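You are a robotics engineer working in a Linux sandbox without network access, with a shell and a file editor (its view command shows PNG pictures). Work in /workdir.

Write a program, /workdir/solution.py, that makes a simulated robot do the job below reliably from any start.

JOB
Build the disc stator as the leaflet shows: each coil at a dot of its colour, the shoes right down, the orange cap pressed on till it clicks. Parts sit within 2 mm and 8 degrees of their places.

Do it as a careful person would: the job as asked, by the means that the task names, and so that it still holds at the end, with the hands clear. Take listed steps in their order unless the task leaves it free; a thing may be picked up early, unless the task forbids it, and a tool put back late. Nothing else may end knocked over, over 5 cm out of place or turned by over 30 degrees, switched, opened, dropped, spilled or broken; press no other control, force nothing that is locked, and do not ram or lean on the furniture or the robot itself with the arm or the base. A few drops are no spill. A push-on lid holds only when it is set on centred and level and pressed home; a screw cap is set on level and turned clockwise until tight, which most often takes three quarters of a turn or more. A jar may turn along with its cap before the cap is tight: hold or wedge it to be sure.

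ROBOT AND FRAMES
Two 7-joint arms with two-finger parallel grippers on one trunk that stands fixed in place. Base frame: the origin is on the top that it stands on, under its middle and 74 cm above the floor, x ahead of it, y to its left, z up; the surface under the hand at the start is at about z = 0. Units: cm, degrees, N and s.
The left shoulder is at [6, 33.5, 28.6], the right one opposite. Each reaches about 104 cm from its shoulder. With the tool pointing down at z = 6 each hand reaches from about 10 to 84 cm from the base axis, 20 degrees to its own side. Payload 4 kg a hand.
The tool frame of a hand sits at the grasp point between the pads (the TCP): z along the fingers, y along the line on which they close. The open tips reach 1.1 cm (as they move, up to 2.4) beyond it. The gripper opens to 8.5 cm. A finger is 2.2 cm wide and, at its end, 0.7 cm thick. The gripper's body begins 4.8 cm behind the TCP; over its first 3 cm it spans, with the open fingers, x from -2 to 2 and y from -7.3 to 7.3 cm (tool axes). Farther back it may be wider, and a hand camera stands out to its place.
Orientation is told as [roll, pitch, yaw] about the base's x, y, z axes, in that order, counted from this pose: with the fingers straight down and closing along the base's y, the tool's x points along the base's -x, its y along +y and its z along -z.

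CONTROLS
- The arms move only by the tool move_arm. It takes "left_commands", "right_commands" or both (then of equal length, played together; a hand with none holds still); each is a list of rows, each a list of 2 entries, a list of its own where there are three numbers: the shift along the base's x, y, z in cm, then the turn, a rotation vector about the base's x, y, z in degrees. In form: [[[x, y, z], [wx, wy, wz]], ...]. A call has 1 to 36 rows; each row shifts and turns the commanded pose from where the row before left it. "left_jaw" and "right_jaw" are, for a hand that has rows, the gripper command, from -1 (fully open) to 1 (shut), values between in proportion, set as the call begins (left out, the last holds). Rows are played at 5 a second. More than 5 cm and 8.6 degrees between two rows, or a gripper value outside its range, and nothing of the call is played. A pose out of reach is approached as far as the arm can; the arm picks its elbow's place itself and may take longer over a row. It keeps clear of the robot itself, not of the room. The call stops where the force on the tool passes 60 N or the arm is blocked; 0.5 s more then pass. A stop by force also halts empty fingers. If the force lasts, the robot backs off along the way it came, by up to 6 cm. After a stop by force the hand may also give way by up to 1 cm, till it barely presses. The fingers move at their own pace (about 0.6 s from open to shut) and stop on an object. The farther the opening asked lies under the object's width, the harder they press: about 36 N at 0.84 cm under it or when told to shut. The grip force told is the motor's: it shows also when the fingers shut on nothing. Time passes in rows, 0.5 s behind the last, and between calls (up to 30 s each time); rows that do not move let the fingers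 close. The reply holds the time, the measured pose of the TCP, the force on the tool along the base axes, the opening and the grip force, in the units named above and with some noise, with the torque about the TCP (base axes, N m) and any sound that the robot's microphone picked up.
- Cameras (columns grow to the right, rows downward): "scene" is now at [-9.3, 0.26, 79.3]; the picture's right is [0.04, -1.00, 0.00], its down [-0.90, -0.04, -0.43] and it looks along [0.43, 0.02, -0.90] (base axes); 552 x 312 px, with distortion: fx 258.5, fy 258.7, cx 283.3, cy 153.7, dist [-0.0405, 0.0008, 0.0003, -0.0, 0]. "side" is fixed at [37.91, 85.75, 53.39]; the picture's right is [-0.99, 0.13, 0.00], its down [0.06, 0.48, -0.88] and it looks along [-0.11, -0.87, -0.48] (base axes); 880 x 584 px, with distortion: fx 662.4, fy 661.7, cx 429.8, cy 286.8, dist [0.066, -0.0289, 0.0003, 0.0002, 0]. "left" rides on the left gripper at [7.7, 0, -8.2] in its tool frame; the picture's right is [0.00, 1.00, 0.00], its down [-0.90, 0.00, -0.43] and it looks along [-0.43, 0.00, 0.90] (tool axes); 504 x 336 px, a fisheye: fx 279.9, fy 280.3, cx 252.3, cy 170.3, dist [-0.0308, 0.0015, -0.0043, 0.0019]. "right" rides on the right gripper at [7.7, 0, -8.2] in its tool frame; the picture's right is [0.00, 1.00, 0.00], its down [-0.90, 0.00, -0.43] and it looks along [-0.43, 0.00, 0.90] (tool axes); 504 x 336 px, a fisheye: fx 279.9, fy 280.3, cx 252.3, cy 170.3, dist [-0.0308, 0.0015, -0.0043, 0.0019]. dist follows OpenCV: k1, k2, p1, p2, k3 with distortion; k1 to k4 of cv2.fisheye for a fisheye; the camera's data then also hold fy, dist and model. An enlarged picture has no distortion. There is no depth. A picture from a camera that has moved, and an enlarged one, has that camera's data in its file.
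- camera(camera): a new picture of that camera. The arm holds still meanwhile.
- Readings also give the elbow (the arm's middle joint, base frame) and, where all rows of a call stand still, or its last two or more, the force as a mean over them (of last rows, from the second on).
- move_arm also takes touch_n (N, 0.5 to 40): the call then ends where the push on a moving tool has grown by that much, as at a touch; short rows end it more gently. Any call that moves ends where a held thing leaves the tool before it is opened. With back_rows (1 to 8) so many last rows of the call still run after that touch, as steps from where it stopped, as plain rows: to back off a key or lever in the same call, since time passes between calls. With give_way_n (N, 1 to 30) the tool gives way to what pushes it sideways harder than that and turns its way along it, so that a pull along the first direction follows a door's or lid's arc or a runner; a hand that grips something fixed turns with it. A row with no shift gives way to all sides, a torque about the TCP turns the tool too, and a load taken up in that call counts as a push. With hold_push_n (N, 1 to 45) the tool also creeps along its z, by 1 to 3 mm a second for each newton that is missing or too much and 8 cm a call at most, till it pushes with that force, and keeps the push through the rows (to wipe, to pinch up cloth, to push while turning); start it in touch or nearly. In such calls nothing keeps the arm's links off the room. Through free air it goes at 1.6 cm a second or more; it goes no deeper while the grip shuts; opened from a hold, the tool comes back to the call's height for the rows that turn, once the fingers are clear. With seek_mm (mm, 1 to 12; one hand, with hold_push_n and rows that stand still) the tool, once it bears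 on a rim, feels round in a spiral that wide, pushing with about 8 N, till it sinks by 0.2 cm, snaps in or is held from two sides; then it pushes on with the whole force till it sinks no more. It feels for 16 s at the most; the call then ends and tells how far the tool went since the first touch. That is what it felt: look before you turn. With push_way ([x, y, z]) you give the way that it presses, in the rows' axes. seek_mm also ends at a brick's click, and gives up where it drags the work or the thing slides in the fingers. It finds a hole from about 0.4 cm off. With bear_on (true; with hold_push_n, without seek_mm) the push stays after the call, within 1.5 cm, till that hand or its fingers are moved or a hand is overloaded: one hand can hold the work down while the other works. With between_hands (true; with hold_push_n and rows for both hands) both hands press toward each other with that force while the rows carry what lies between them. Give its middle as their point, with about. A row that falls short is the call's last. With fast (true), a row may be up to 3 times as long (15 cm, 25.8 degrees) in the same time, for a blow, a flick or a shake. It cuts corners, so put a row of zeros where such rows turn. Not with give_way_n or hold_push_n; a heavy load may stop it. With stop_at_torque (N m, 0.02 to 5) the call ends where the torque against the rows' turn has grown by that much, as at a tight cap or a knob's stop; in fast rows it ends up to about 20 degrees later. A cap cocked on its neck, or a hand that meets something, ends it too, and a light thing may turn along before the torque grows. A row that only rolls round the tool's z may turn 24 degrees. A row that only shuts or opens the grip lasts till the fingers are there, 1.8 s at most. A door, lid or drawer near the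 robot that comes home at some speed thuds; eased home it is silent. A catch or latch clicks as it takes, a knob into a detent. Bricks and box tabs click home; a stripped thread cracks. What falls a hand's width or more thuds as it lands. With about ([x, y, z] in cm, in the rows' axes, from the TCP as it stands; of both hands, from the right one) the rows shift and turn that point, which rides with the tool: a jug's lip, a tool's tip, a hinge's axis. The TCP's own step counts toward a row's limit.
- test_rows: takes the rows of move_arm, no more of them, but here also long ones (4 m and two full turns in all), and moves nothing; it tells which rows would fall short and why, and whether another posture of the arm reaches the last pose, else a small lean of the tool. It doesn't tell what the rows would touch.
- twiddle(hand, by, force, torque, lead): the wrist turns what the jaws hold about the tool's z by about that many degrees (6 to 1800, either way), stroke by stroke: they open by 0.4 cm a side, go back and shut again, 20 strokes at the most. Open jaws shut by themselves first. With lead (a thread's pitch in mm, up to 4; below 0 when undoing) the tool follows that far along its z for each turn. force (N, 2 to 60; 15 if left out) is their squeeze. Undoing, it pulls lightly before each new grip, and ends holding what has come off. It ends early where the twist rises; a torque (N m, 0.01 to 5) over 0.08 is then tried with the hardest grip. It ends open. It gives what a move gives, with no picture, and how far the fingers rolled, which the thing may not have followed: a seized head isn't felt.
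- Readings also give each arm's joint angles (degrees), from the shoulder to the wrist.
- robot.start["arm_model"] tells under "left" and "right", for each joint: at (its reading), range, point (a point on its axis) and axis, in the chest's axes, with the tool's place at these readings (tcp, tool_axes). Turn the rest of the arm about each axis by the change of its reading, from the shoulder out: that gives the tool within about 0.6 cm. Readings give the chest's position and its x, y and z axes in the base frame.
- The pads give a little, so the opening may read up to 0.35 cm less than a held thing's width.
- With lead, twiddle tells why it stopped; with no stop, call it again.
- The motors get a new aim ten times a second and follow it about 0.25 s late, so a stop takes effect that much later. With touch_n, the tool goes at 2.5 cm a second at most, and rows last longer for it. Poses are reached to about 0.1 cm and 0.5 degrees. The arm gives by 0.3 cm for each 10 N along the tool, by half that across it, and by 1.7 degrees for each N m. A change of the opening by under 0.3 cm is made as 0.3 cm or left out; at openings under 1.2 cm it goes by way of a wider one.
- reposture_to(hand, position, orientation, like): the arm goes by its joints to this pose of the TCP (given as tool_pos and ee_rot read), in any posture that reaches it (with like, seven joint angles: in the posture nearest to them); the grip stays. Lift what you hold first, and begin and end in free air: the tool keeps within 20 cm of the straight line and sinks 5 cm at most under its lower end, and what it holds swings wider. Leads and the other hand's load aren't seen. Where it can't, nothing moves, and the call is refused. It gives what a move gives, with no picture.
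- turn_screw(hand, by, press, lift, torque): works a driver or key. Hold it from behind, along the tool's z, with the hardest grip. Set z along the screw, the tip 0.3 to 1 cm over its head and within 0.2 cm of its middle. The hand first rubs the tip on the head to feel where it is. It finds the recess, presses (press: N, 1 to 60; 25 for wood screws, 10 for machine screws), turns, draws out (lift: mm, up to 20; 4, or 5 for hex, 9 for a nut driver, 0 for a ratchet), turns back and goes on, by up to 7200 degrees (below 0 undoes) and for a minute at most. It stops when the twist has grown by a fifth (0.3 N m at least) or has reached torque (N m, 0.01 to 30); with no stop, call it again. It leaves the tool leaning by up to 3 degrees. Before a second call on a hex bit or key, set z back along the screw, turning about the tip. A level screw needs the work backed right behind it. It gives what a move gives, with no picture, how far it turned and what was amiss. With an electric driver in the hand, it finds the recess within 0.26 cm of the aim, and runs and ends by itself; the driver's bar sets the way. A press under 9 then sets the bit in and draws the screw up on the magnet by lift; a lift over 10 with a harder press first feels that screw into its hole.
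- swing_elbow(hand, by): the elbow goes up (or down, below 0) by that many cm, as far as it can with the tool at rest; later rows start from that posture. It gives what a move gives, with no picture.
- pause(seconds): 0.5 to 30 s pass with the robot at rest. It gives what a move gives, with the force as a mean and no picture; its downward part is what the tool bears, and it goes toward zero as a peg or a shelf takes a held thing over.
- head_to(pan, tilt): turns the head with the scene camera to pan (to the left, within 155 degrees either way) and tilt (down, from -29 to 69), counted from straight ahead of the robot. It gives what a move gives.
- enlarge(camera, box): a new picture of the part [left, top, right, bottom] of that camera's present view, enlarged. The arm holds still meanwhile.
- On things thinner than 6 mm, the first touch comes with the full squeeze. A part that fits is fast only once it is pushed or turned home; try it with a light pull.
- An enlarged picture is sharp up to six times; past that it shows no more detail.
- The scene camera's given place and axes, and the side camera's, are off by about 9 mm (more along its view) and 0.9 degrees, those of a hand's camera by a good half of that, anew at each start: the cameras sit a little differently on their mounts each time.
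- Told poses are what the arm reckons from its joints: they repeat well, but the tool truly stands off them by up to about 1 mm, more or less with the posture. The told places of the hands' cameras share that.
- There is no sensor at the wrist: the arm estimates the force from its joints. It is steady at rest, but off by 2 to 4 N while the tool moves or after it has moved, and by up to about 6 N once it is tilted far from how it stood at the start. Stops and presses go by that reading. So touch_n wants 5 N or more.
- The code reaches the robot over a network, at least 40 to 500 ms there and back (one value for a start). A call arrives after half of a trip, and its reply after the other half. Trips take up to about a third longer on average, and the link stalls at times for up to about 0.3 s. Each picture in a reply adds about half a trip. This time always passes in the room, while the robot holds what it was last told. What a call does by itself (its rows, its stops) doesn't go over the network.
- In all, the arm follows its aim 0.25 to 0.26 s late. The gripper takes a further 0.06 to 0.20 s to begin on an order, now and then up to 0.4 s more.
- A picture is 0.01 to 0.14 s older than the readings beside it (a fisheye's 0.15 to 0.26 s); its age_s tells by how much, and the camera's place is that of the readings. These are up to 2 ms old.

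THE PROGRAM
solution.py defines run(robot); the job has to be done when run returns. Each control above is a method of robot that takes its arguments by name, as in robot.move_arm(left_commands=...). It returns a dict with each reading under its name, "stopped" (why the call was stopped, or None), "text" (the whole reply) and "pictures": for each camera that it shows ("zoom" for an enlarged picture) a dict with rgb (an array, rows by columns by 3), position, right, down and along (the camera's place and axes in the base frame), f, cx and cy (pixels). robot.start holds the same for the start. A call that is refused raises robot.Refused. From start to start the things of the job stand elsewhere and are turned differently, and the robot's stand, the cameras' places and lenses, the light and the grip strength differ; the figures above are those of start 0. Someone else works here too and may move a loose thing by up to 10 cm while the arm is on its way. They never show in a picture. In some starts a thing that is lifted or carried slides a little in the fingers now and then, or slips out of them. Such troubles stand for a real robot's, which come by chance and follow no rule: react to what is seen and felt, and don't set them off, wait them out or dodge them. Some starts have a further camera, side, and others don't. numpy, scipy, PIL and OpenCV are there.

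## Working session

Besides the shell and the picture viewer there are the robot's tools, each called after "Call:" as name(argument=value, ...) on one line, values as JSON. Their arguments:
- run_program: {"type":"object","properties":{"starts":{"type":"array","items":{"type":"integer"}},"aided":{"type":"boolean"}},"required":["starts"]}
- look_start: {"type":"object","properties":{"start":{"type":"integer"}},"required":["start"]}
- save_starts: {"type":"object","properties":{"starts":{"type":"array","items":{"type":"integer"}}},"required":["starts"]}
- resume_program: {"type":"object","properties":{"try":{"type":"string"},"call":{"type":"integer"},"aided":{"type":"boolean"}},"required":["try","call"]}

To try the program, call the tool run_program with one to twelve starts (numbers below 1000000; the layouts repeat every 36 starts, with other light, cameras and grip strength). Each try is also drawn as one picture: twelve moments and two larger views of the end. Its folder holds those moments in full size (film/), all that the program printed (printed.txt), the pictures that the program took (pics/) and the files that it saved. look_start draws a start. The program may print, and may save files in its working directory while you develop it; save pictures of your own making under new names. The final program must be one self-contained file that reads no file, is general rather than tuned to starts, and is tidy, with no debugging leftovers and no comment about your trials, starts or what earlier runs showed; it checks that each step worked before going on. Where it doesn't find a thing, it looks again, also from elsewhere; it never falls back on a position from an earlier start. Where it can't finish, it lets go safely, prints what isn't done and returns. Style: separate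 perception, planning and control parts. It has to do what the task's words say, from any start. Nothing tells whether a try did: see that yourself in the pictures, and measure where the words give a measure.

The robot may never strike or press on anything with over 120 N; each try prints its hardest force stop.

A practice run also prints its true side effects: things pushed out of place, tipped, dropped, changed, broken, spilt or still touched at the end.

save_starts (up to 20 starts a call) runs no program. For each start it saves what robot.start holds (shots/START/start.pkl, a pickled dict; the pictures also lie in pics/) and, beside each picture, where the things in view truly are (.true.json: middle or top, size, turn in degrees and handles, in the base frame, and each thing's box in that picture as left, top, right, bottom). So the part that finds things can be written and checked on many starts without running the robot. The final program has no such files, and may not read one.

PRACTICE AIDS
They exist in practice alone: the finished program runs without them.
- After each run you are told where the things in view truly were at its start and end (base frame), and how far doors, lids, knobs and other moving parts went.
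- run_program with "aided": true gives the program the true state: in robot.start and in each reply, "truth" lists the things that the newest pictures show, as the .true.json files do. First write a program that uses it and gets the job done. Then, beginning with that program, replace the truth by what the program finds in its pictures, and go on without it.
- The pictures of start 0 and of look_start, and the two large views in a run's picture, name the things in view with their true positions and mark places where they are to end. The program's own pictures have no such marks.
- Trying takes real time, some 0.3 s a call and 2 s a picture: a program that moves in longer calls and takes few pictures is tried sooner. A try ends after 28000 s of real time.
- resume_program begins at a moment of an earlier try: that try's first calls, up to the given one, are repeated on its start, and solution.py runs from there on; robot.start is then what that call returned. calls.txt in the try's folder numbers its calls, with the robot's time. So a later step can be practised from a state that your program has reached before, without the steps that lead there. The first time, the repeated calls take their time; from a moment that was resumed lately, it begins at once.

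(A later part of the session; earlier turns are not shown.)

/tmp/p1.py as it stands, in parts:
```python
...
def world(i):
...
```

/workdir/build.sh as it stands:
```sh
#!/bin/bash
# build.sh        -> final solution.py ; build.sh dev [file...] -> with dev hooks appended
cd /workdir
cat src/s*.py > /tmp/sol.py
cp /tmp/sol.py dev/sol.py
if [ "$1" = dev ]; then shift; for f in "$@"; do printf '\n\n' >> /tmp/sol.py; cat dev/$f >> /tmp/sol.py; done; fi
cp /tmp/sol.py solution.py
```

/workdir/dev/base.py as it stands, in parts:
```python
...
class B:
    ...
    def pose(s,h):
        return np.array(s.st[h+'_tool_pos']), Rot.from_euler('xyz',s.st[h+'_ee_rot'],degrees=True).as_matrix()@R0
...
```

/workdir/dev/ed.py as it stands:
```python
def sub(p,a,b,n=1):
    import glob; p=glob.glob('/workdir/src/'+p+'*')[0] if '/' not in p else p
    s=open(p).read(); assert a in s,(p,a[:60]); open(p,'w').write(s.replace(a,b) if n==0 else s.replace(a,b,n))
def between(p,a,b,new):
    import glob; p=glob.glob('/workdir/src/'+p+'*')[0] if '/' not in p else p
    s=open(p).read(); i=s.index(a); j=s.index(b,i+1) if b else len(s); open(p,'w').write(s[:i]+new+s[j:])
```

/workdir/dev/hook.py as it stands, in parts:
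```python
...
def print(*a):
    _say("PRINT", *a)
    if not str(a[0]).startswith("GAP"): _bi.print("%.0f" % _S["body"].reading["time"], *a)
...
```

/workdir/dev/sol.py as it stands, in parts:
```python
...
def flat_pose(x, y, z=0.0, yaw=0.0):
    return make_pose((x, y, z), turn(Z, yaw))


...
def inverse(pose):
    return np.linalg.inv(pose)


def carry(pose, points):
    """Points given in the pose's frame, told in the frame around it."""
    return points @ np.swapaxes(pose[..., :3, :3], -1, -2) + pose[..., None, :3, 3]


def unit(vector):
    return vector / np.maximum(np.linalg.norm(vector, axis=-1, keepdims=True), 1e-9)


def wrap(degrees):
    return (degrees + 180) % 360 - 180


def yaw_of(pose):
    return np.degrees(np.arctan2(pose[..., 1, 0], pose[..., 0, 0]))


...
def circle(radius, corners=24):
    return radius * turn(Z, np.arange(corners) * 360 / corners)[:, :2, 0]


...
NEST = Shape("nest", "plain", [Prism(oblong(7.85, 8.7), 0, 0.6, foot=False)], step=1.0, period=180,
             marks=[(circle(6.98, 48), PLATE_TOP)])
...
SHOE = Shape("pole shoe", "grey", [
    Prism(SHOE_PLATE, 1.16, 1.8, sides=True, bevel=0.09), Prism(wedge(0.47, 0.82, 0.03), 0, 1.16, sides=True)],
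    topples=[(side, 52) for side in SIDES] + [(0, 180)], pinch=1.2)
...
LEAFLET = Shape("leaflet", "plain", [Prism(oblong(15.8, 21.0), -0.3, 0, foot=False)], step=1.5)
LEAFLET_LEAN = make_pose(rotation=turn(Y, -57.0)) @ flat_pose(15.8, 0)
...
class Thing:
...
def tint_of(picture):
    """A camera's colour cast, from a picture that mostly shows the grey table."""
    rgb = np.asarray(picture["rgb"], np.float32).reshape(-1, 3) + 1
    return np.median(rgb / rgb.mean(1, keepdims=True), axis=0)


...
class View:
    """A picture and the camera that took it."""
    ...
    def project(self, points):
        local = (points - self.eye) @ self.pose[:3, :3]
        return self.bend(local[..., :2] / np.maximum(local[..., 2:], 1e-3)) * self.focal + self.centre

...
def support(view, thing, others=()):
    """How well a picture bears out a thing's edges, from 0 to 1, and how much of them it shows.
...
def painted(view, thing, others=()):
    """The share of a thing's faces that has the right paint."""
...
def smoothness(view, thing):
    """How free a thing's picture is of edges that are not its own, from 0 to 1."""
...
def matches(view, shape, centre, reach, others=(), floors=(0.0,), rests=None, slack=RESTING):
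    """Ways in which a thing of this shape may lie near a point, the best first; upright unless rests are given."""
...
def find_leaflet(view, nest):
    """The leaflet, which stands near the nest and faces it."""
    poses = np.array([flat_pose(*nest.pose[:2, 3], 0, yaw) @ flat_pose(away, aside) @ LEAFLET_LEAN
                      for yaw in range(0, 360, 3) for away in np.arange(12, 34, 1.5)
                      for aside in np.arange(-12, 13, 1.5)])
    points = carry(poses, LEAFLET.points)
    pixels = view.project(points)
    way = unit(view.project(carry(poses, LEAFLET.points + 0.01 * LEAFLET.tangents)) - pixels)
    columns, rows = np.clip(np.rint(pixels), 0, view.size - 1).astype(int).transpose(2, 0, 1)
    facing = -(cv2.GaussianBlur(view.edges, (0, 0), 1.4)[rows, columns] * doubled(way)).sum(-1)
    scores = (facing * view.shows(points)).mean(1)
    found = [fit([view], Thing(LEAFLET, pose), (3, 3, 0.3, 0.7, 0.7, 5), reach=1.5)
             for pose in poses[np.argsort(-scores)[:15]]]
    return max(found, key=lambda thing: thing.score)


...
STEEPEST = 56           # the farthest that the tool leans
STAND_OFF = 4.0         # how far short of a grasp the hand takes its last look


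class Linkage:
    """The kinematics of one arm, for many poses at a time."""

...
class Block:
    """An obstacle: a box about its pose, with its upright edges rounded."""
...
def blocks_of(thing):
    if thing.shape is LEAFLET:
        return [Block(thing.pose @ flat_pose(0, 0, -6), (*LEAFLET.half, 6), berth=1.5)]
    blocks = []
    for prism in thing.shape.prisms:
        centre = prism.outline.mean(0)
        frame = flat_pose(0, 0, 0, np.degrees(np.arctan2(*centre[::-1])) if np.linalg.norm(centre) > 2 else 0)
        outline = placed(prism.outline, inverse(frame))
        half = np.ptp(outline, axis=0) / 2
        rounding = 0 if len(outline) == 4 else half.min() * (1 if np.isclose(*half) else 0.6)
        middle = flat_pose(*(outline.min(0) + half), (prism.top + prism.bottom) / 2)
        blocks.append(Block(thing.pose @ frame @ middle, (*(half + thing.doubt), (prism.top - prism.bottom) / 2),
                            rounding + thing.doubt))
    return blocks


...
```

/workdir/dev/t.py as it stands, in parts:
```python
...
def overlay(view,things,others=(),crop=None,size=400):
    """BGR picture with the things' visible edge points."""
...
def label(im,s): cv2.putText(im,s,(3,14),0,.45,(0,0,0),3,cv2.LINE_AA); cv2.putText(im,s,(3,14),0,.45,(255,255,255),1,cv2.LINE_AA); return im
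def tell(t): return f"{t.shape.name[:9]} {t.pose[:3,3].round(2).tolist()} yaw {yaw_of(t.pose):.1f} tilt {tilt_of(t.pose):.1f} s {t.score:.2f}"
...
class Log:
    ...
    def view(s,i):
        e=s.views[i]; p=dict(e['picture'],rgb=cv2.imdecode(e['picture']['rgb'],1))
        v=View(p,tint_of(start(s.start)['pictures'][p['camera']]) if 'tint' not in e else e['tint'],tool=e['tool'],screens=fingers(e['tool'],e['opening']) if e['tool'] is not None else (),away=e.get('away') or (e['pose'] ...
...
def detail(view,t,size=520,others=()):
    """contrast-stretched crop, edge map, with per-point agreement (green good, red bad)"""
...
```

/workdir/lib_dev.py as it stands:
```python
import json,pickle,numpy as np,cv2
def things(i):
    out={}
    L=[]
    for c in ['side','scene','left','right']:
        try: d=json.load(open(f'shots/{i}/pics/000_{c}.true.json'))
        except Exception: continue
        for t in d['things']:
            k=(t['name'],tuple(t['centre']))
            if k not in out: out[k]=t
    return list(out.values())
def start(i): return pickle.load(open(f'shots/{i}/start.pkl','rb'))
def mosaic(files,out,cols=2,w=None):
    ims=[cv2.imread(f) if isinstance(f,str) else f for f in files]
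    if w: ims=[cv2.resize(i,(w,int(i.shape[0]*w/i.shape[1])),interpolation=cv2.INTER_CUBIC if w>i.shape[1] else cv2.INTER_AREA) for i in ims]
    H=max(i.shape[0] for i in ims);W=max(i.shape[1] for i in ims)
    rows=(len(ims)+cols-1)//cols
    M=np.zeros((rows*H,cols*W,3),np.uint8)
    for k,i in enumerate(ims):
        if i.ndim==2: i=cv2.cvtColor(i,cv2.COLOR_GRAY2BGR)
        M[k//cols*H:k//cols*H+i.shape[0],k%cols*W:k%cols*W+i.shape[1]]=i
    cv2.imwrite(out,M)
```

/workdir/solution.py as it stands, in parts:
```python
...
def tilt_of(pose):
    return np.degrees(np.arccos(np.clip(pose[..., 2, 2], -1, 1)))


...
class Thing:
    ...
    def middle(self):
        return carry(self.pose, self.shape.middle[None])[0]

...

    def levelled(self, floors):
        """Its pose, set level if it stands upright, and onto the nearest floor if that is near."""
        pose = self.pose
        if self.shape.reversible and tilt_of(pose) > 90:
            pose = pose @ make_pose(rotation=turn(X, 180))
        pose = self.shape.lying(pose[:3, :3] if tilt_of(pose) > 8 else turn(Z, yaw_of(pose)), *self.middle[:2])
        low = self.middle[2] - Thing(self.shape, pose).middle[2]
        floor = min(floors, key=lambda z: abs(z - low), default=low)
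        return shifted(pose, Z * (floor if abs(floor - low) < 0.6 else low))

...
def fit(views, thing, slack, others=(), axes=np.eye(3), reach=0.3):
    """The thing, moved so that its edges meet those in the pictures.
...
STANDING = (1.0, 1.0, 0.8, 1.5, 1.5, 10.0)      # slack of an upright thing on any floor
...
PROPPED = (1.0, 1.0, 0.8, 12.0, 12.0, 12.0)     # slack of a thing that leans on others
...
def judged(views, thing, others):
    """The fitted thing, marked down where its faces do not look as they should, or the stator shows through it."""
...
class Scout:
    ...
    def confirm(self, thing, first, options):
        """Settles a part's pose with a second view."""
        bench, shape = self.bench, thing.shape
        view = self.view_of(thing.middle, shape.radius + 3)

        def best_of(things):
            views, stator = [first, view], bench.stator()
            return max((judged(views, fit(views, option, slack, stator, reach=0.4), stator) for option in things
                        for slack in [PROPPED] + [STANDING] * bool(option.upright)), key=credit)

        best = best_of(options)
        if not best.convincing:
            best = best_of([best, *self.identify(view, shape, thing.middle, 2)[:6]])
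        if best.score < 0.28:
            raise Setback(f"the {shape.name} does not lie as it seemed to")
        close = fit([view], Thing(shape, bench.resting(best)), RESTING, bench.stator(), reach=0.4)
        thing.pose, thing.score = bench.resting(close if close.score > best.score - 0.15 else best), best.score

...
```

```bash
cd /workdir && grep -h "known leaflet" runs/016_start22/log.txt runs/014_start17/log.txt runs/014_start4/log.txt | awk '!s[$5]++' | cut -c1-120; python3 - <<'EOF'
import sys; sys.path.insert(0,'/workdir/dev')
from t import *
ims=[]
for i,run in ((22,'016_start22'),(4,'014_start4'),(7,'016_start7'),(13,'016_start13')):
    st=eval(open(f'runs/{run}/states.txt').readline(),{'np':np})
    L=Thing(LEAFLET,np.array(st['fix'][2][1])); F=L.pose@inverse(LEAFLET_LEAN); F=flat_pose(*F[:2,3],0,yaw_of(F))
    print(i,F[:2,3],yaw_of(F),carry(inverse(F),np.array([(6,33,0),(6,-33,0),(14,-51.6,0)])).round()[:,:2].tolist())
    for cam in ('scene','side'):
        p=start(i)['pictures'][cam]; v=View(p,tint_of(p)); sc=800/v.size[0]; im=cv2.resize(p['rgb'][...,::-1].copy(),None,fx=sc,fy=sc)
        for x,z,c in ((20,0,(255,0,255)),(20,29,(0,255,255)),(30,0,(255,0,0))):
            pts=carry(F,np.array([(x,y,z) for y in range(-70,71,2)],float))
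            for q,ok in zip(v.project(pts),((pts-v.eye)@v.pose[:3,2])>5):
                if ok: cv2.circle(im,tuple((q*sc).astype(int).tolist()),2,c,-1)
        ims.append(im)
mosaic(ims,'/tmp/m.png',2)
EOF
```

```text
  19.9  314 known leaflet [50.73, -27.36, 13.23] yaw -90.4 tilt 57.5 s 0.74
  18.5  118 known leaflet [48.2, -24.53, 13.29] yaw -89.8 tilt 57.4 s 0.66
  18.9  152 known leaflet [58.54, 24.5, 13.25] yaw 91.6 tilt 57.0 s 0.63
22 [ 49.12 -17.02] -90.60876215317003 [[-50.0, -44.0], [16.0, -43.0], [35.0, -35.0]]
4 [58.78 15.9 ] 91.77475642875898 [[19.0, 52.0], [-47.0, 54.0], [-66.0, 47.0]]
7 [50.11 22.91] 4.67797705003838 [[-43.0, 14.0], [-49.0, -52.0], [-42.0, -71.0]]
13 [50.94 28.28] 4.083971947590733 [[-44.0, 8.0], [-49.0, -58.0], [-43.0, -77.0]]
```

View /tmp/m.png

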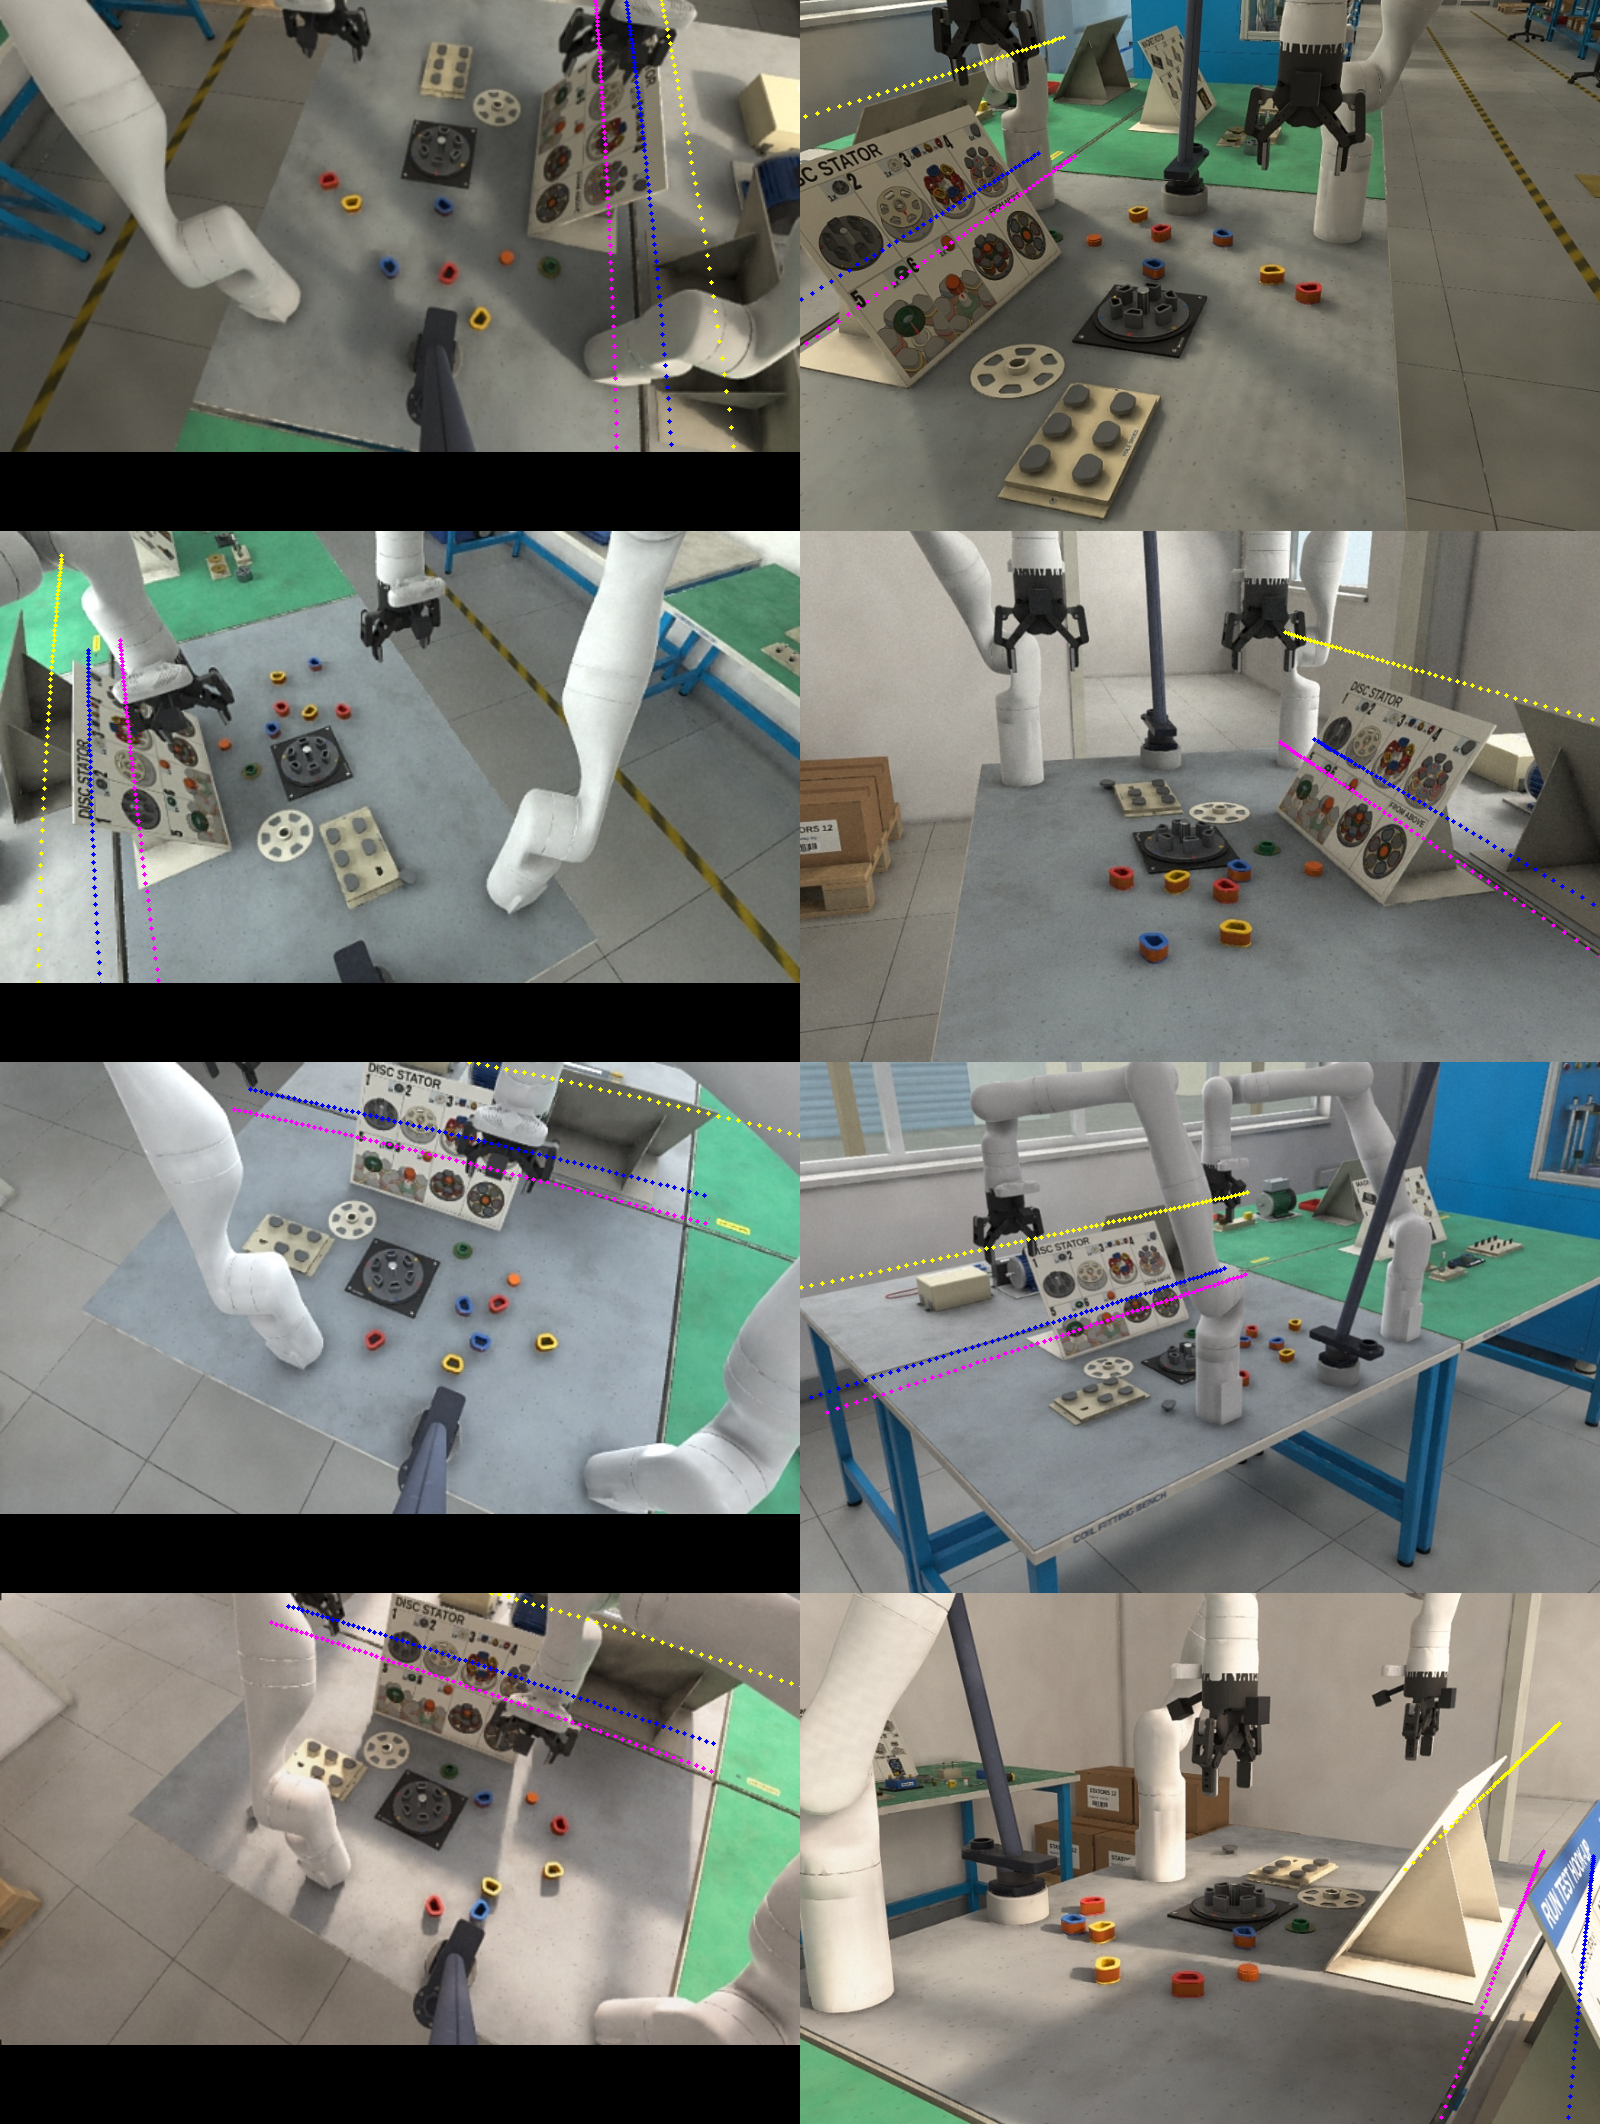

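```bash
cd /workdir && cat > /tmp/e.py <<'EOF'
import sys; sys.path.insert(0,'/workdir/dev')
from ed import *
sub('s4','''        return [Block(thing.pose @ flat_pose(0, 0, -6), (*LEAFLET.half, 6), berth=1.5)]
''','''        foot = thing.pose @ inverse(LEAFLET_LEAN)
        return [Block(thing.pose @ flat_pose(0, 0, -6), (*LEAFLET.half, 6), berth=1.5),
                *(Block(foot @ flat_pose(*middle), (*half, BEYOND_HEIGHT), berth=1.5) for middle, half in BEYOND)]
''')
sub('s4','''STAND_OFF = 4.0         # how far short of a grasp the hand takes its last look
''','''STAND_OFF = 4.0         # how far short of a grasp the hand takes its last look
# Behind the leaflet and far to its sides lie other people's benches: middles and half sizes, from its foot.
BEYOND = (((72, 0), (50, 150)), ((-50, 135), (72, 50)), ((-50, -135), (72, 50)))
BEYOND_HEIGHT = 28.0    # what may stand there is not looked at, so the hand keeps above this
''')
EOF
python3 /tmp/e.py; ls -la runs/016_*/log.pkl; python3 - <<'EOF'
import sys; sys.path.insert(0,'/workdir/dev')
from t import *
L=Log('016_start22'); ims=[]
I=[i for i in L.views if i>=376][:6]; print(I,[L.views[i]['by'][-2] for i in I])
for i in I[:3]:
    v=L.view(i); F=[f for f in L.fits if f['views'][-1]==i]
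    tr=[t for t in L.views[i]['truth'] if t['name']=='pole shoe' and abs(t['centre'][0]-47)<3 and abs(t['centre'][1]+9)<3]; print(tr and (tr[0]['centre'],tr[0]['tilt'],tr[0]['yaw']))
    for f in F: print(i,f['by'],tell(Thing(SHOE,f['pose'],f['score'])))
    b=max(F,key=lambda f:f['score']); ims+=detail(v,Thing(SHOE,b['pose']),330)
    m=matches(v,SHOE,np.array([46.8,-9.1,0]),1.5); print('upright',[tell(x) for x in m], painted(v,m[0]), smoothness(v,m[0]), support(v,m[0])); ims+=detail(v,m[0],330)
mosaic(ims,'/tmp/m.png',4)
EOF
```

```text
-rw-r--r-- 1 agent agent 11994419 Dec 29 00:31 runs/016_start10/log.pkl
-rw-r--r-- 1 agent agent 34782733 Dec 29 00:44 runs/016_start15/log.pkl
-rw-r--r-- 1 agent agent 36511431 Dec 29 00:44 runs/016_start19/log.pkl
-rw-r--r-- 1 agent agent  9830637 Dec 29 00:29 runs/016_start23/log.pkl
-rw-r--r-- 1 agent agent 11993417 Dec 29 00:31 runs/016_start24/log.pkl
-rw-r--r-- 1 agent agent 38366840 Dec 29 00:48 runs/016_start3/log.pkl
-rw-r--r-- 1 agent agent 35281771 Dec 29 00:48 runs/016_start32/log.pkl
-rw-r--r-- 1 agent agent 32860798 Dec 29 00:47 runs/016_start7/log.pklTraceback (most recent call last):
  File "<stdin>", line 3, in <module>
  File "/workdir/dev/t.py", line 30, in __init__
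    s.ev=pickle.load(open(s.dir+'/log.pkl','rb'))
                     ~~~~^^^^^^^^^^^^^^^^^^^^^^^
FileNotFoundError: [Errno 2] No such file or directory: '/workdir/runs/016_start22/log.pkl'
```

View /tmp/m.png

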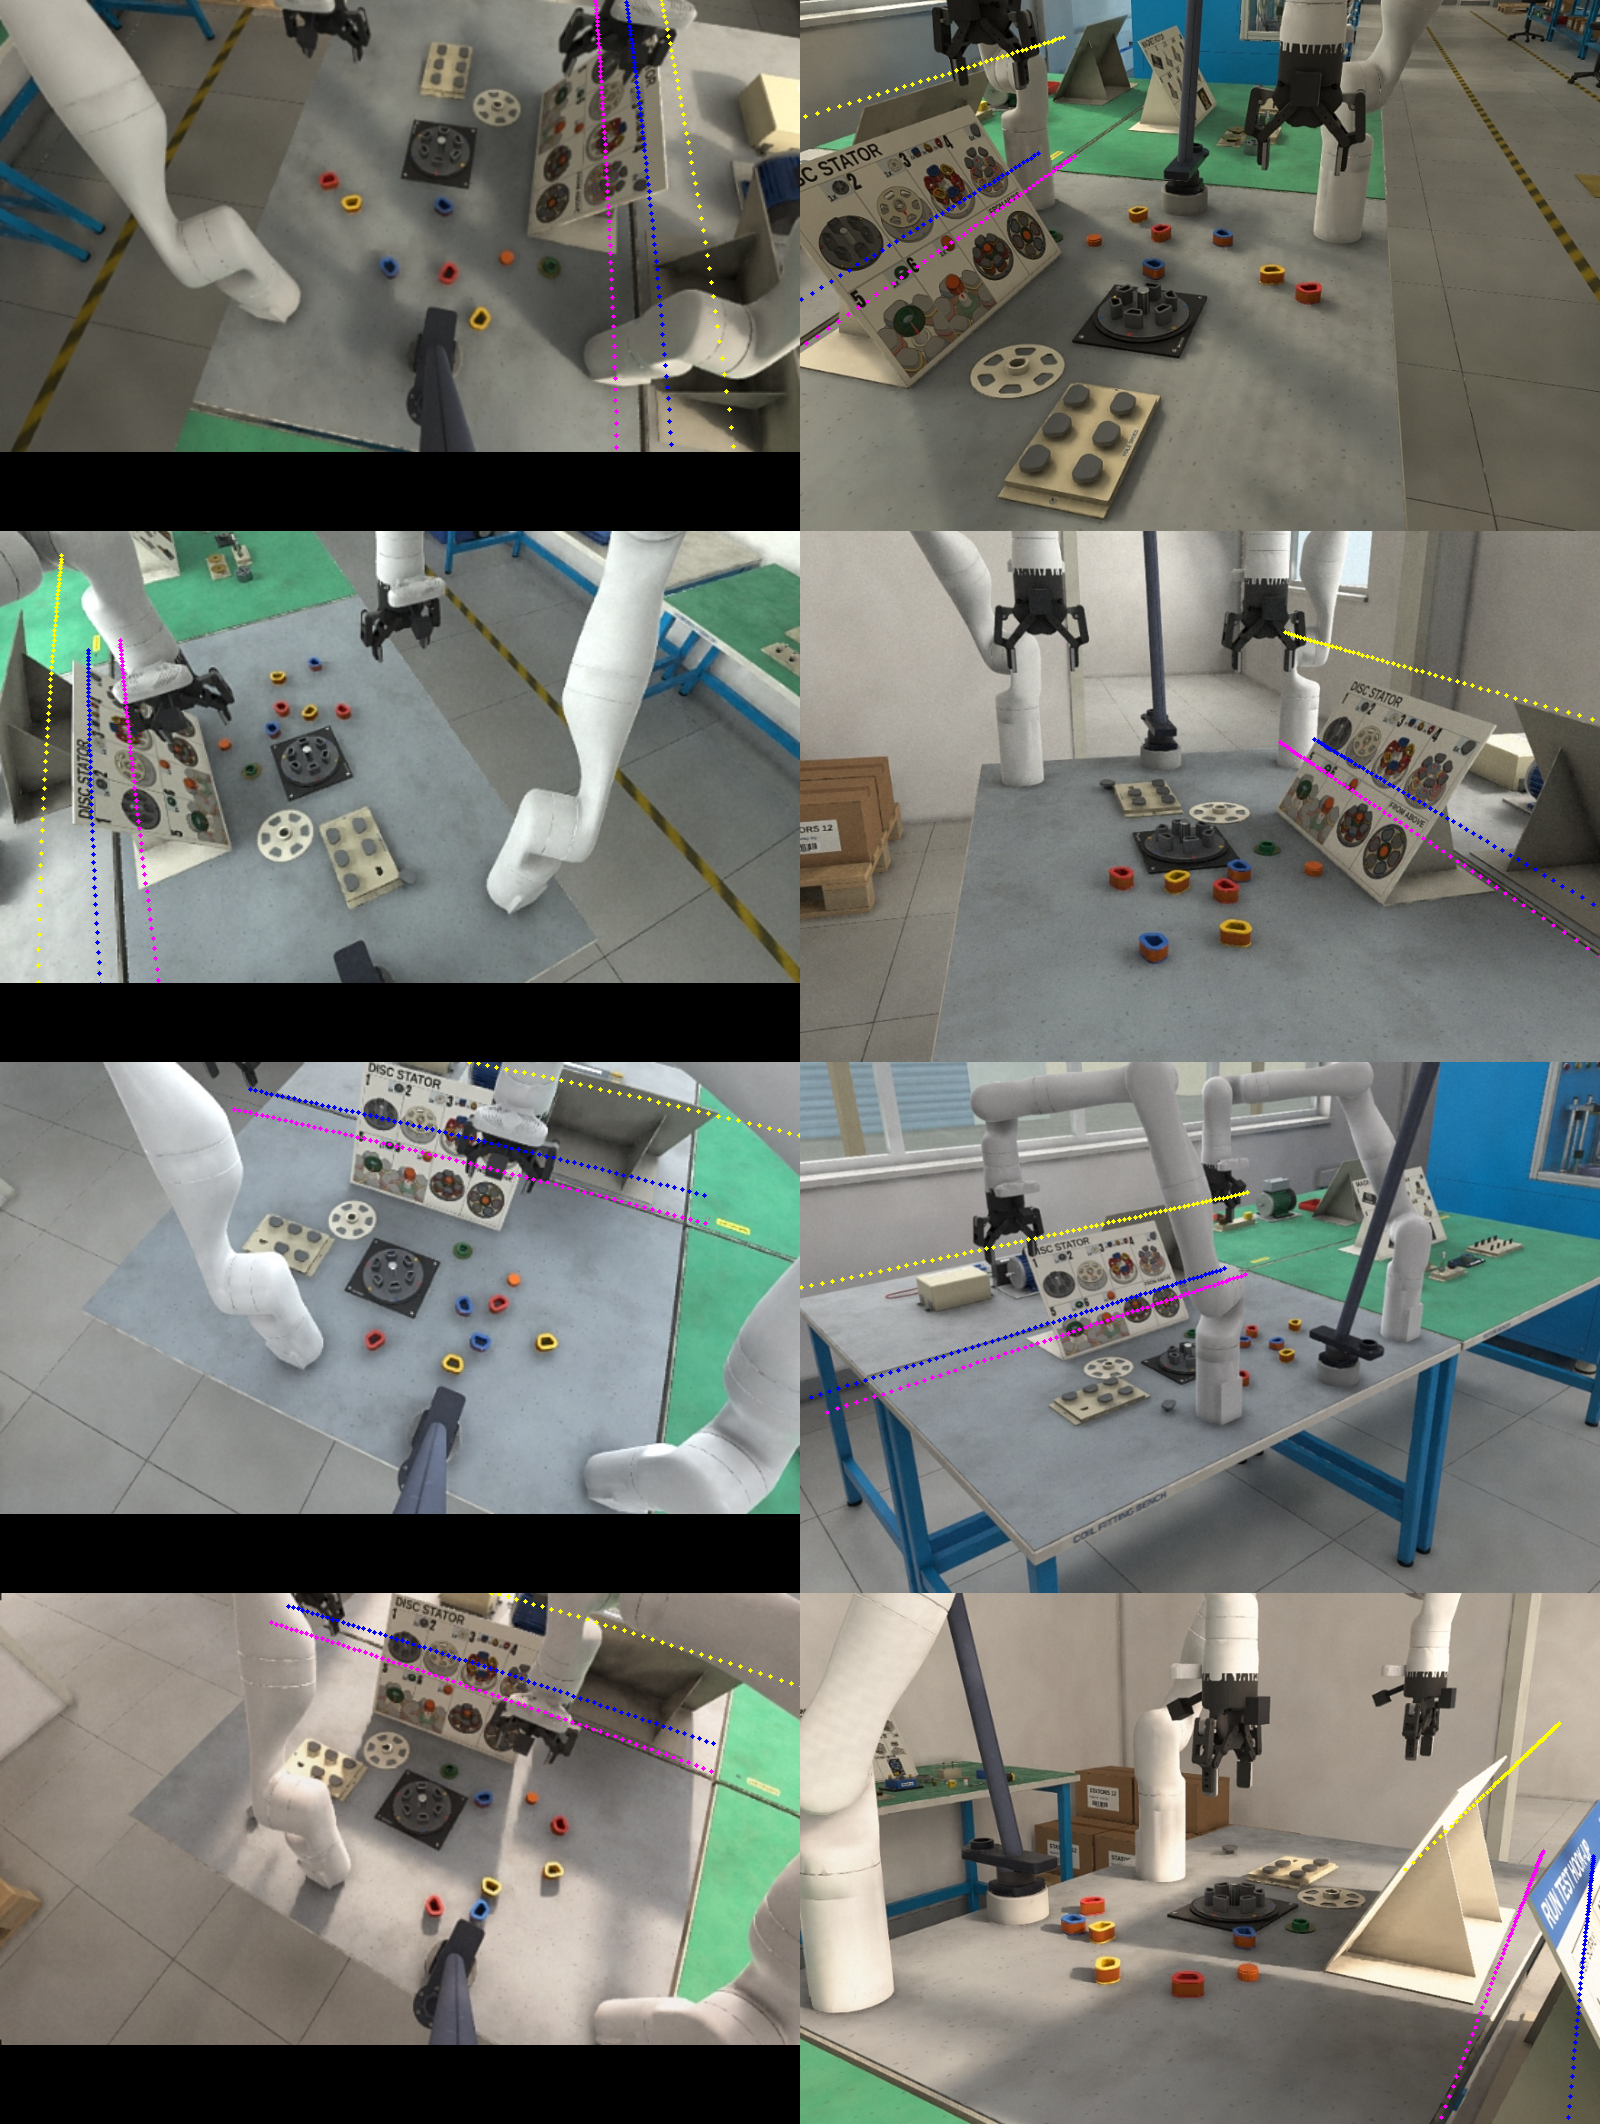

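```bash
cd /workdir && sed -n '338,353p;369,385p' runs/016_start22/log.txt | grep -v "#" | cut -c1-150; grep -h "GAP" runs/016_start{3,7,9,15,19,22,32,34}/log.txt | awk '{print $4,$5,($5=="press"?$6:"")}' | sort | uniq -c; grep -h -B1 -A3 "GAP touch" runs/016_start{3,7,9,15,19,22,32,34}/log.txt | grep GAP | cut -c13-90 | head -50
```

```text
 576.6 1267 inspected 360 pole shoe [79.94, 10.33, 0.4] yaw -90.2 tilt 0.0 s 0.84 [(0.84, 0), (0.42, 54), (0.42, 49), (0.38, 48)]
 576.6 1268 plan ('left', 'SHIFT', [46.9, -9.2, 0.0], 'lean 14', 'w 2.64 cost 26')
 581.9 1275 confirmed pole shoe [79.86, 10.38, 0.4] yaw -89.6 tilt 0.0 s 0.63
 593.6 1288 refit 374 pole shoe [46.98, -9.26, 2.56] yaw -120.2 tilt 0.3 s 0.80 slid [0.07, 0.01, 0.02] [0.0, -0.0, 0.1]
 600.9 1295 HANDLE pole shoe [46.95, -9.23, 0.0] yaw -120.0 tilt 0.0 s 1.00 after call 233
 600.9 1295 plan ('left', 'seat', [42.8, 5.9, 2.8], 'lean 0', 'w 2.64 cost 1')
 634.0 1360 HANDLE pole shoe [46.76, -9.12, 0.0] yaw -120.6 tilt 0.0 s 0.51 after call 243
 634.0 1361 plan ('left', 'seat', [42.8, 5.9, 2.8], 'lean 0', 'w 2.64 cost 1')
 644.6 1370 inspected 472 pole shoe [47.1, -9.31, 0.0] yaw -121.0 tilt 0.0 s 0.60 [(0.6, 0), (0.36, 52), (0.33, 54), (0.3, 48)]
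 644.6 1370 plan ('left', 'seat', [42.8, 5.9, 2.8], 'lean 0', 'w 2.64 cost 1')
 649.8 1376 confirmed pole shoe [46.76, -9.16, 0.0] yaw -121.3 tilt 0.0 s 0.57
 660.2 1387 refit 485 pole shoe [42.87, 5.55, 5.51] yaw -178.8 tilt 0.5 s 0.61 slid [0.3, 0.06, -0.04] [0.0, 0.4, -0.2]
 660.2 1387 fit measure_yoke [485] yoke [47.03, 5.87, 0.06] yaw 0.8 tilt 0.0 s 0.57 moved [-0.01, -0.04, 0.06] [0.0, 0.0, 0.2]
 660.2 1387 fit measure_yoke [485] yoke [47.02, 5.86, 0.05] yaw 1.5 tilt 0.0 s 0.54 moved [-0.02, -0.04, 0.05] [-0.0, 0.0, -2.2]
 660.2 1387 fit measure_yoke [485] yoke [47.02, 5.86, 0.05] yaw -0.3 tilt 0.0 s 0.51 moved [-0.02, -0.04, 0.05] [-0.0, -0.0, 2.1]
 660.2 1388 fit measure_yoke [485] yoke [47.03, 5.87, 0.06] yaw 0.8 tilt 0.0 s 0.57 moved [-0.36, -0.04, 0.06] [0.0, 0.0, 0.2]
 660.2 1388 fit measure_yoke [485] yoke [47.03, 5.87, 0.06] yaw 0.8 tilt 0.0 s 0.57 moved [0.34, -0.03, 0.06] [-0.0, 0.0, 0.2]
     34 GAP after 
     16 GAP blue 
      8 GAP connection 
      8 GAP insulating 
      8 GAP lock 
     48 GAP pole 
     13 GAP press 15
      7 GAP press 25
     16 GAP red 
    125 GAP seated 
     13 GAP touch 
     16 GAP yellow 
PRINT GAP touch 0.13
PRINT GAP press 15 0 0.09
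PRINT GAP touch -0.02
PRINT GAP press 15 0 -0.02
PRINT GAP touch 0.12
PRINT GAP press 15 0 0.07
PRINT GAP touch 0.09
PRINT GAP press 15 0 0.05
PRINT GAP touch 0.13
PRINT GAP press 15 0 0.08
PRINT GAP touch -0.12
PRINT GAP press 15 0 -0.13
PRINT GAP touch -0.01
PRINT GAP press 15 0 -0.02
PRINT GAP touch 0.14
PRINT GAP press 15 1 -0.02
PRINT GAP touch 0.01
PRINT GAP press 15 0 -0.02
PRINT GAP touch 0.14
PRINT GAP press 15 0 0.11
PRINT GAP touch -0.03
PRINT GAP press 15 0 -0.04
PRINT GAP touch -0.02
PRINT GAP press 15 0 -0.03
PRINT GAP touch 0.14
PRINT GAP press 15 0 0.09
```

```bash
cd /workdir && cat > /tmp/e.py <<'EOF'
import sys; sys.path.insert(0,'/workdir/dev')
from ed import *
sub('s1','''    def levelled(self, floors):''','''    def erect(self):
        """The same thing, turned upright about its middle."""
        return Thing(self.shape, flat_pose(*(self.middle - self.shape.middle), yaw_of(self.pose)))

    def levelled(self, floors):''')
between('s7','''            return max((judged(views, fit(views, option, slack''','''        best = best_of(options)''','''            tries = [(option, PROPPED) for option in things]
            tries += [(option.erect(), STANDING) for option in things if tilt_of(option.pose) < 20]
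            return max((judged(views, fit(views, *start, stator, reach=0.4), stator) for start in tries), key=credit)

''')
EOF
python3 /tmp/e.py; ./build.sh dev hook.py; cp -r src bak/src_h; python3 -c "import ast;ast.parse(open('solution.py').read())"; cat dev/p1.py | head -30; (time python3 dev/p1.py 22 4) 2>&1 | tail -40 | cut -c1-150
```

```text
# offline planner check on truth layouts
import sys; sys.path.insert(0,'/workdir/dev')
from t import *
def world(i):
    st=start(i); job=Job(type('R',(),dict(start=st))); b=job.bench
    n,lf,tr=pickle.load(open(f'/tmp/fix{i}.pkl','rb')); T=things(i)
    d=[t for t in T if 'disc' in t['name']][0]; v=View(st['pictures']['scene'],tint_of(st['pictures']['scene']))
    D=matches(v,DISC,np.array(d['centre']),5)[0]; sh=(np.array(d['centre'])-D.middle)*(1,1,0)
    b.nest=Thing(NEST,Thing(NEST,shifted(n,sh)).levelled([0])); b.yoke=Thing(YOKE,b.nest.pose@flat_pose(0,0,0,17)); b.leaflet=Thing(LEAFLET,shifted(lf,sh))
    P=[t for t in T if t['centre'][2]==1.3 and 'shoe' in t['name'] and t['yaw']%45==0]
    # tray: snap to pockets
    R=turn(Z,P[0]['yaw']); C=np.array([t['centre'] for t in P])*(1,1,0); cands=[C[0]-R@(x,y,0) for x in(-2.55,3.45) for y in(-5.5,0,5.5)]
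    ok=[c for c in cands if (np.abs((C-c)@R)[:,:2]<(4,6)).all()]
    b.tray=Thing(TRAY,make_pose(min(ok,key=lambda c:distance(c,shifted(tr,sh))),R)); b.dots=COIL_COLOURS*2
    for t in T:
        if t['name'] in SHAPES and SHAPES[t['name']] in PARTS:
            s=SHAPES[t['name']]; Rr=turn(Z,t['yaw'])@turn(Y,t['tilt']); b.loose.append(Thing(s,s.lying(Rr,*t['centre'][:2],t['foot_top_z'][0] if not t['tilt'] else 0)))
    return job
if __name__=='__main__':
  for i in map(int,sys.argv[1:]):
    job=world(i); b=job.bench; out=[]; t0=time.time(); job.mover.hand='left'
    for shapes in STEPS:
        while b.known(shapes):
            th=job.planner.choose(b.known(shapes)); p=job.planner.plan(th)
            if p is None: out.append(f'!!{th.shape.name[:4]}{th.middle[:2].round(0)}'); b.loose.remove(th); continue
            b.loose.remove(th); b.vacated.append(th.middle); job.mover.hand=p.hand
            if p.seats: b.built.append(Thing(th.shape,inverse(b.yoke.pose)@p.goal)); out.append(p.hand[0])
            else: b.loose.append(Thing(th.shape,p.goal)); out.append(f'<{p.hand[0]} {th.shape.name[:4]} {th.middle[0]:.0f},{th.middle[1]:.0f} l{180-tilt_of(p.grasp):.0f} c{p.cost:.0f}>')
            if len(out)>30: break
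    print(i,b.yoke.pose[:2,3].round(0),''.join(out),'%.0fs'%(time.time()-t0),flush=True)
22 [46.  6.] lllrrr<l yell 9,-8 l7 c39>lll<l pole 80,4 l21 c30>l<l pole 74,4 l14 c23>l<l pole 80,10 l14 c28>l<l pole 74,10 l7 c20>r<l conn 22,-21 l21 
4 [53. -6.] !!insu[36.  5.]lrr<r blue 86,-17 l21 c28>r<r red  72,-4 l7 c11>r<r yell 85,-6 l35 c40>r!!pole[20. -4.]!!pole[26. -4.]!!pole[31. -4.]<l pol

real	0m14.193s
user	0m15.612s
sys	0m0.139s
```

```bash
cd /workdir && grep -h "known leaflet" runs/01[3456]*/log.txt | awk '{print $NF}' | sort | uniq -c | tr '\n' ' '; python3 - <<'EOF'
import sys; sys.path.insert(0,'/workdir/dev')
from p1 import *
for i in range(36):
    try: b=world(i).bench
    except Exception as e: print(i,'x',end=' '); continue
    F=b.leaflet.pose@inverse(LEAFLET_LEAN); print(i,carry(inverse(F),b.nest.middle[None])[0,:2].round().tolist(),round(yaw_of(F)),end=' | ')
EOF
```

```text
      1 0.63       2 0.64       1 0.65       2 0.66       1 0.71       3 0.74       7 0.75       2 0.76       3 0.77       2 0.78       5 0.79       1 0.80       1 0.81       1 0.82       1 0.85       1 0.87 0 [-20.0, -4.0] -2 | 1 [-19.0, 4.0] 3 | 2 [-23.0, -6.0] 1 | 3 [-20.0, 2.0] 89 | 4 [-20.0, 10.0] 171 | 5 [-23.0, -11.0] -2 | 6 [-22.0, 4.0] -4 | 7 [-22.0, -2.0] 1 | 8 [-21.0, -2.0] 43 | 9 [-22.0, -11.0] 0 | 10 [-22.0, -3.0] -3 | 11 [-22.0, 2.0] 2 | 12 [-23.0, 1.0] 2 | 13 [-22.0, -5.0] 4 | 14 [-23.0, -9.0] 0 | 15 [-23.0, 2.0] 90 | 16 [-21.0, -5.0] -5 | 17 [-22.0, -1.0] -91 | 18 [-21.0, -12.0] -3 | 19 [-21.0, -3.0] -3 | 20 [-23.0, -1.0] -3 | 21 [-22.0, -14.0] -3 | 22 [-22.0, -4.0] -94 | 23 [-22.0, 10.0] 89 | 24 [-24.0, 1.0] 5 | 25 [-23.0, 2.0] 3 | 26 [-22.0, 6.0] 90 | 27 [-23.0, -7.0] -1 | 28 [-20.0, -6.0] 1 | 29 [-23.0, -10.0] -3 | 30 [-23.0, -3.0] 0 | 31 [-22.0, 5.0] 0 | 32 [-23.0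, 6.0] 0 | 33 [-23.0, 10.0] 92 | 34 [-23.0, -2.0] -2 | 35 [-21.0, 2.0] 0 | 
```

```bash
cd /workdir && cat > dev/r_leaf.py <<'EOF'
import sys; sys.path.insert(0,'/workdir/dev')
from t import *
bad=[]; good=[]; ims=[]
for i in sorted(int(d) for d in os.listdir('shots') if d.isdigit()):
    p=start(i)['pictures']['scene']; v=View(p,tint_of(p))
    n=Thing(NEST,Thing(NEST,pickle.load(open(f'/tmp/fix{i%36}.pkl','rb'))[0]).levelled([0]))
    m=matches(v,NEST,n.middle,8); 
    if not m or m[0].score<.5: print(i,'no nest'); continue
    n=Thing(NEST,m[0].levelled([0])); L=find_leaflet(v,n); y=yaw_of(L.pose@inverse(LEAFLET_LEAN)); k=i%36
    e=90 if k in (3,4,15,23,26,33) else -90 if k in (17,22) else 0
    if abs(wrap(y-e))>9 or L.score<.5: bad.append((i,round(y-e),round(float(L.score),2))); ims.append(label(overlay(v,[L],size=500),f'{i} {L.score:.2f}'))
    else: good.append(L.score)
print(bad,np.sort(good)[:10]); 
if ims: mosaic(ims[:12],'/tmp/m.png',3)
EOF
time python3 dev/r_leaf.py
```

```text
[(4, 81, 0.53), (8, 43, 0.71), (116, 42, 0.8), (131, -8, 0.37)] [0.52 0.53 0.53 0.54 0.57 0.57 0.59 0.59 0.6  0.6 ]
real	4m1.864s
user	3m30.627s
sys	0m29.291s
```

View /tmp/m.png

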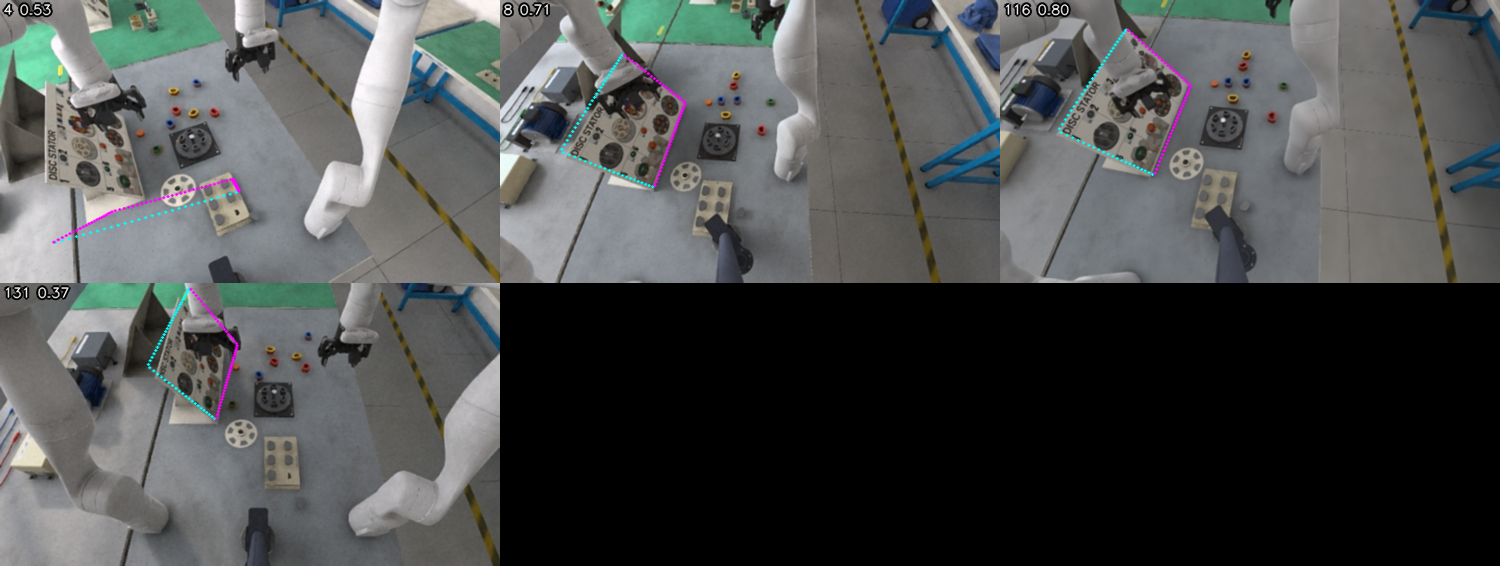

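```bash
cd /workdir && cat > /tmp/e.py <<'EOF'
import sys; sys.path.insert(0,'/workdir/dev')
from ed import *
sub('s3','''    """The leaflet, which stands near the nest and faces it."""''','''    """The leaflet, which stands near the nest, faces it and shows its face to the camera."""''')
sub('s3','''    points = carry(poses, LEAFLET.points)
''','''    poses = poses[(unit(view.eye - poses[:, :3, 3]) * poses[:, :3, 2]).sum(1) > 0.25]
    points = carry(poses, LEAFLET.points)
''')
EOF
python3 /tmp/e.py; sed -i 's/for i in sorted(int(d) for d in os.listdir(.shots.) if d.isdigit()):/for i in map(int,sys.argv[1:]):/' dev/r_leaf.py; python3 dev/r_leaf.py 4 112 131 17 22 3; ./build.sh dev hook.py; rm -rf bak/src_h; cp -r src bak/src_h
```

```text
[(131, -8, 0.37)] [0.5  0.59 0.59 0.61 0.62]
```

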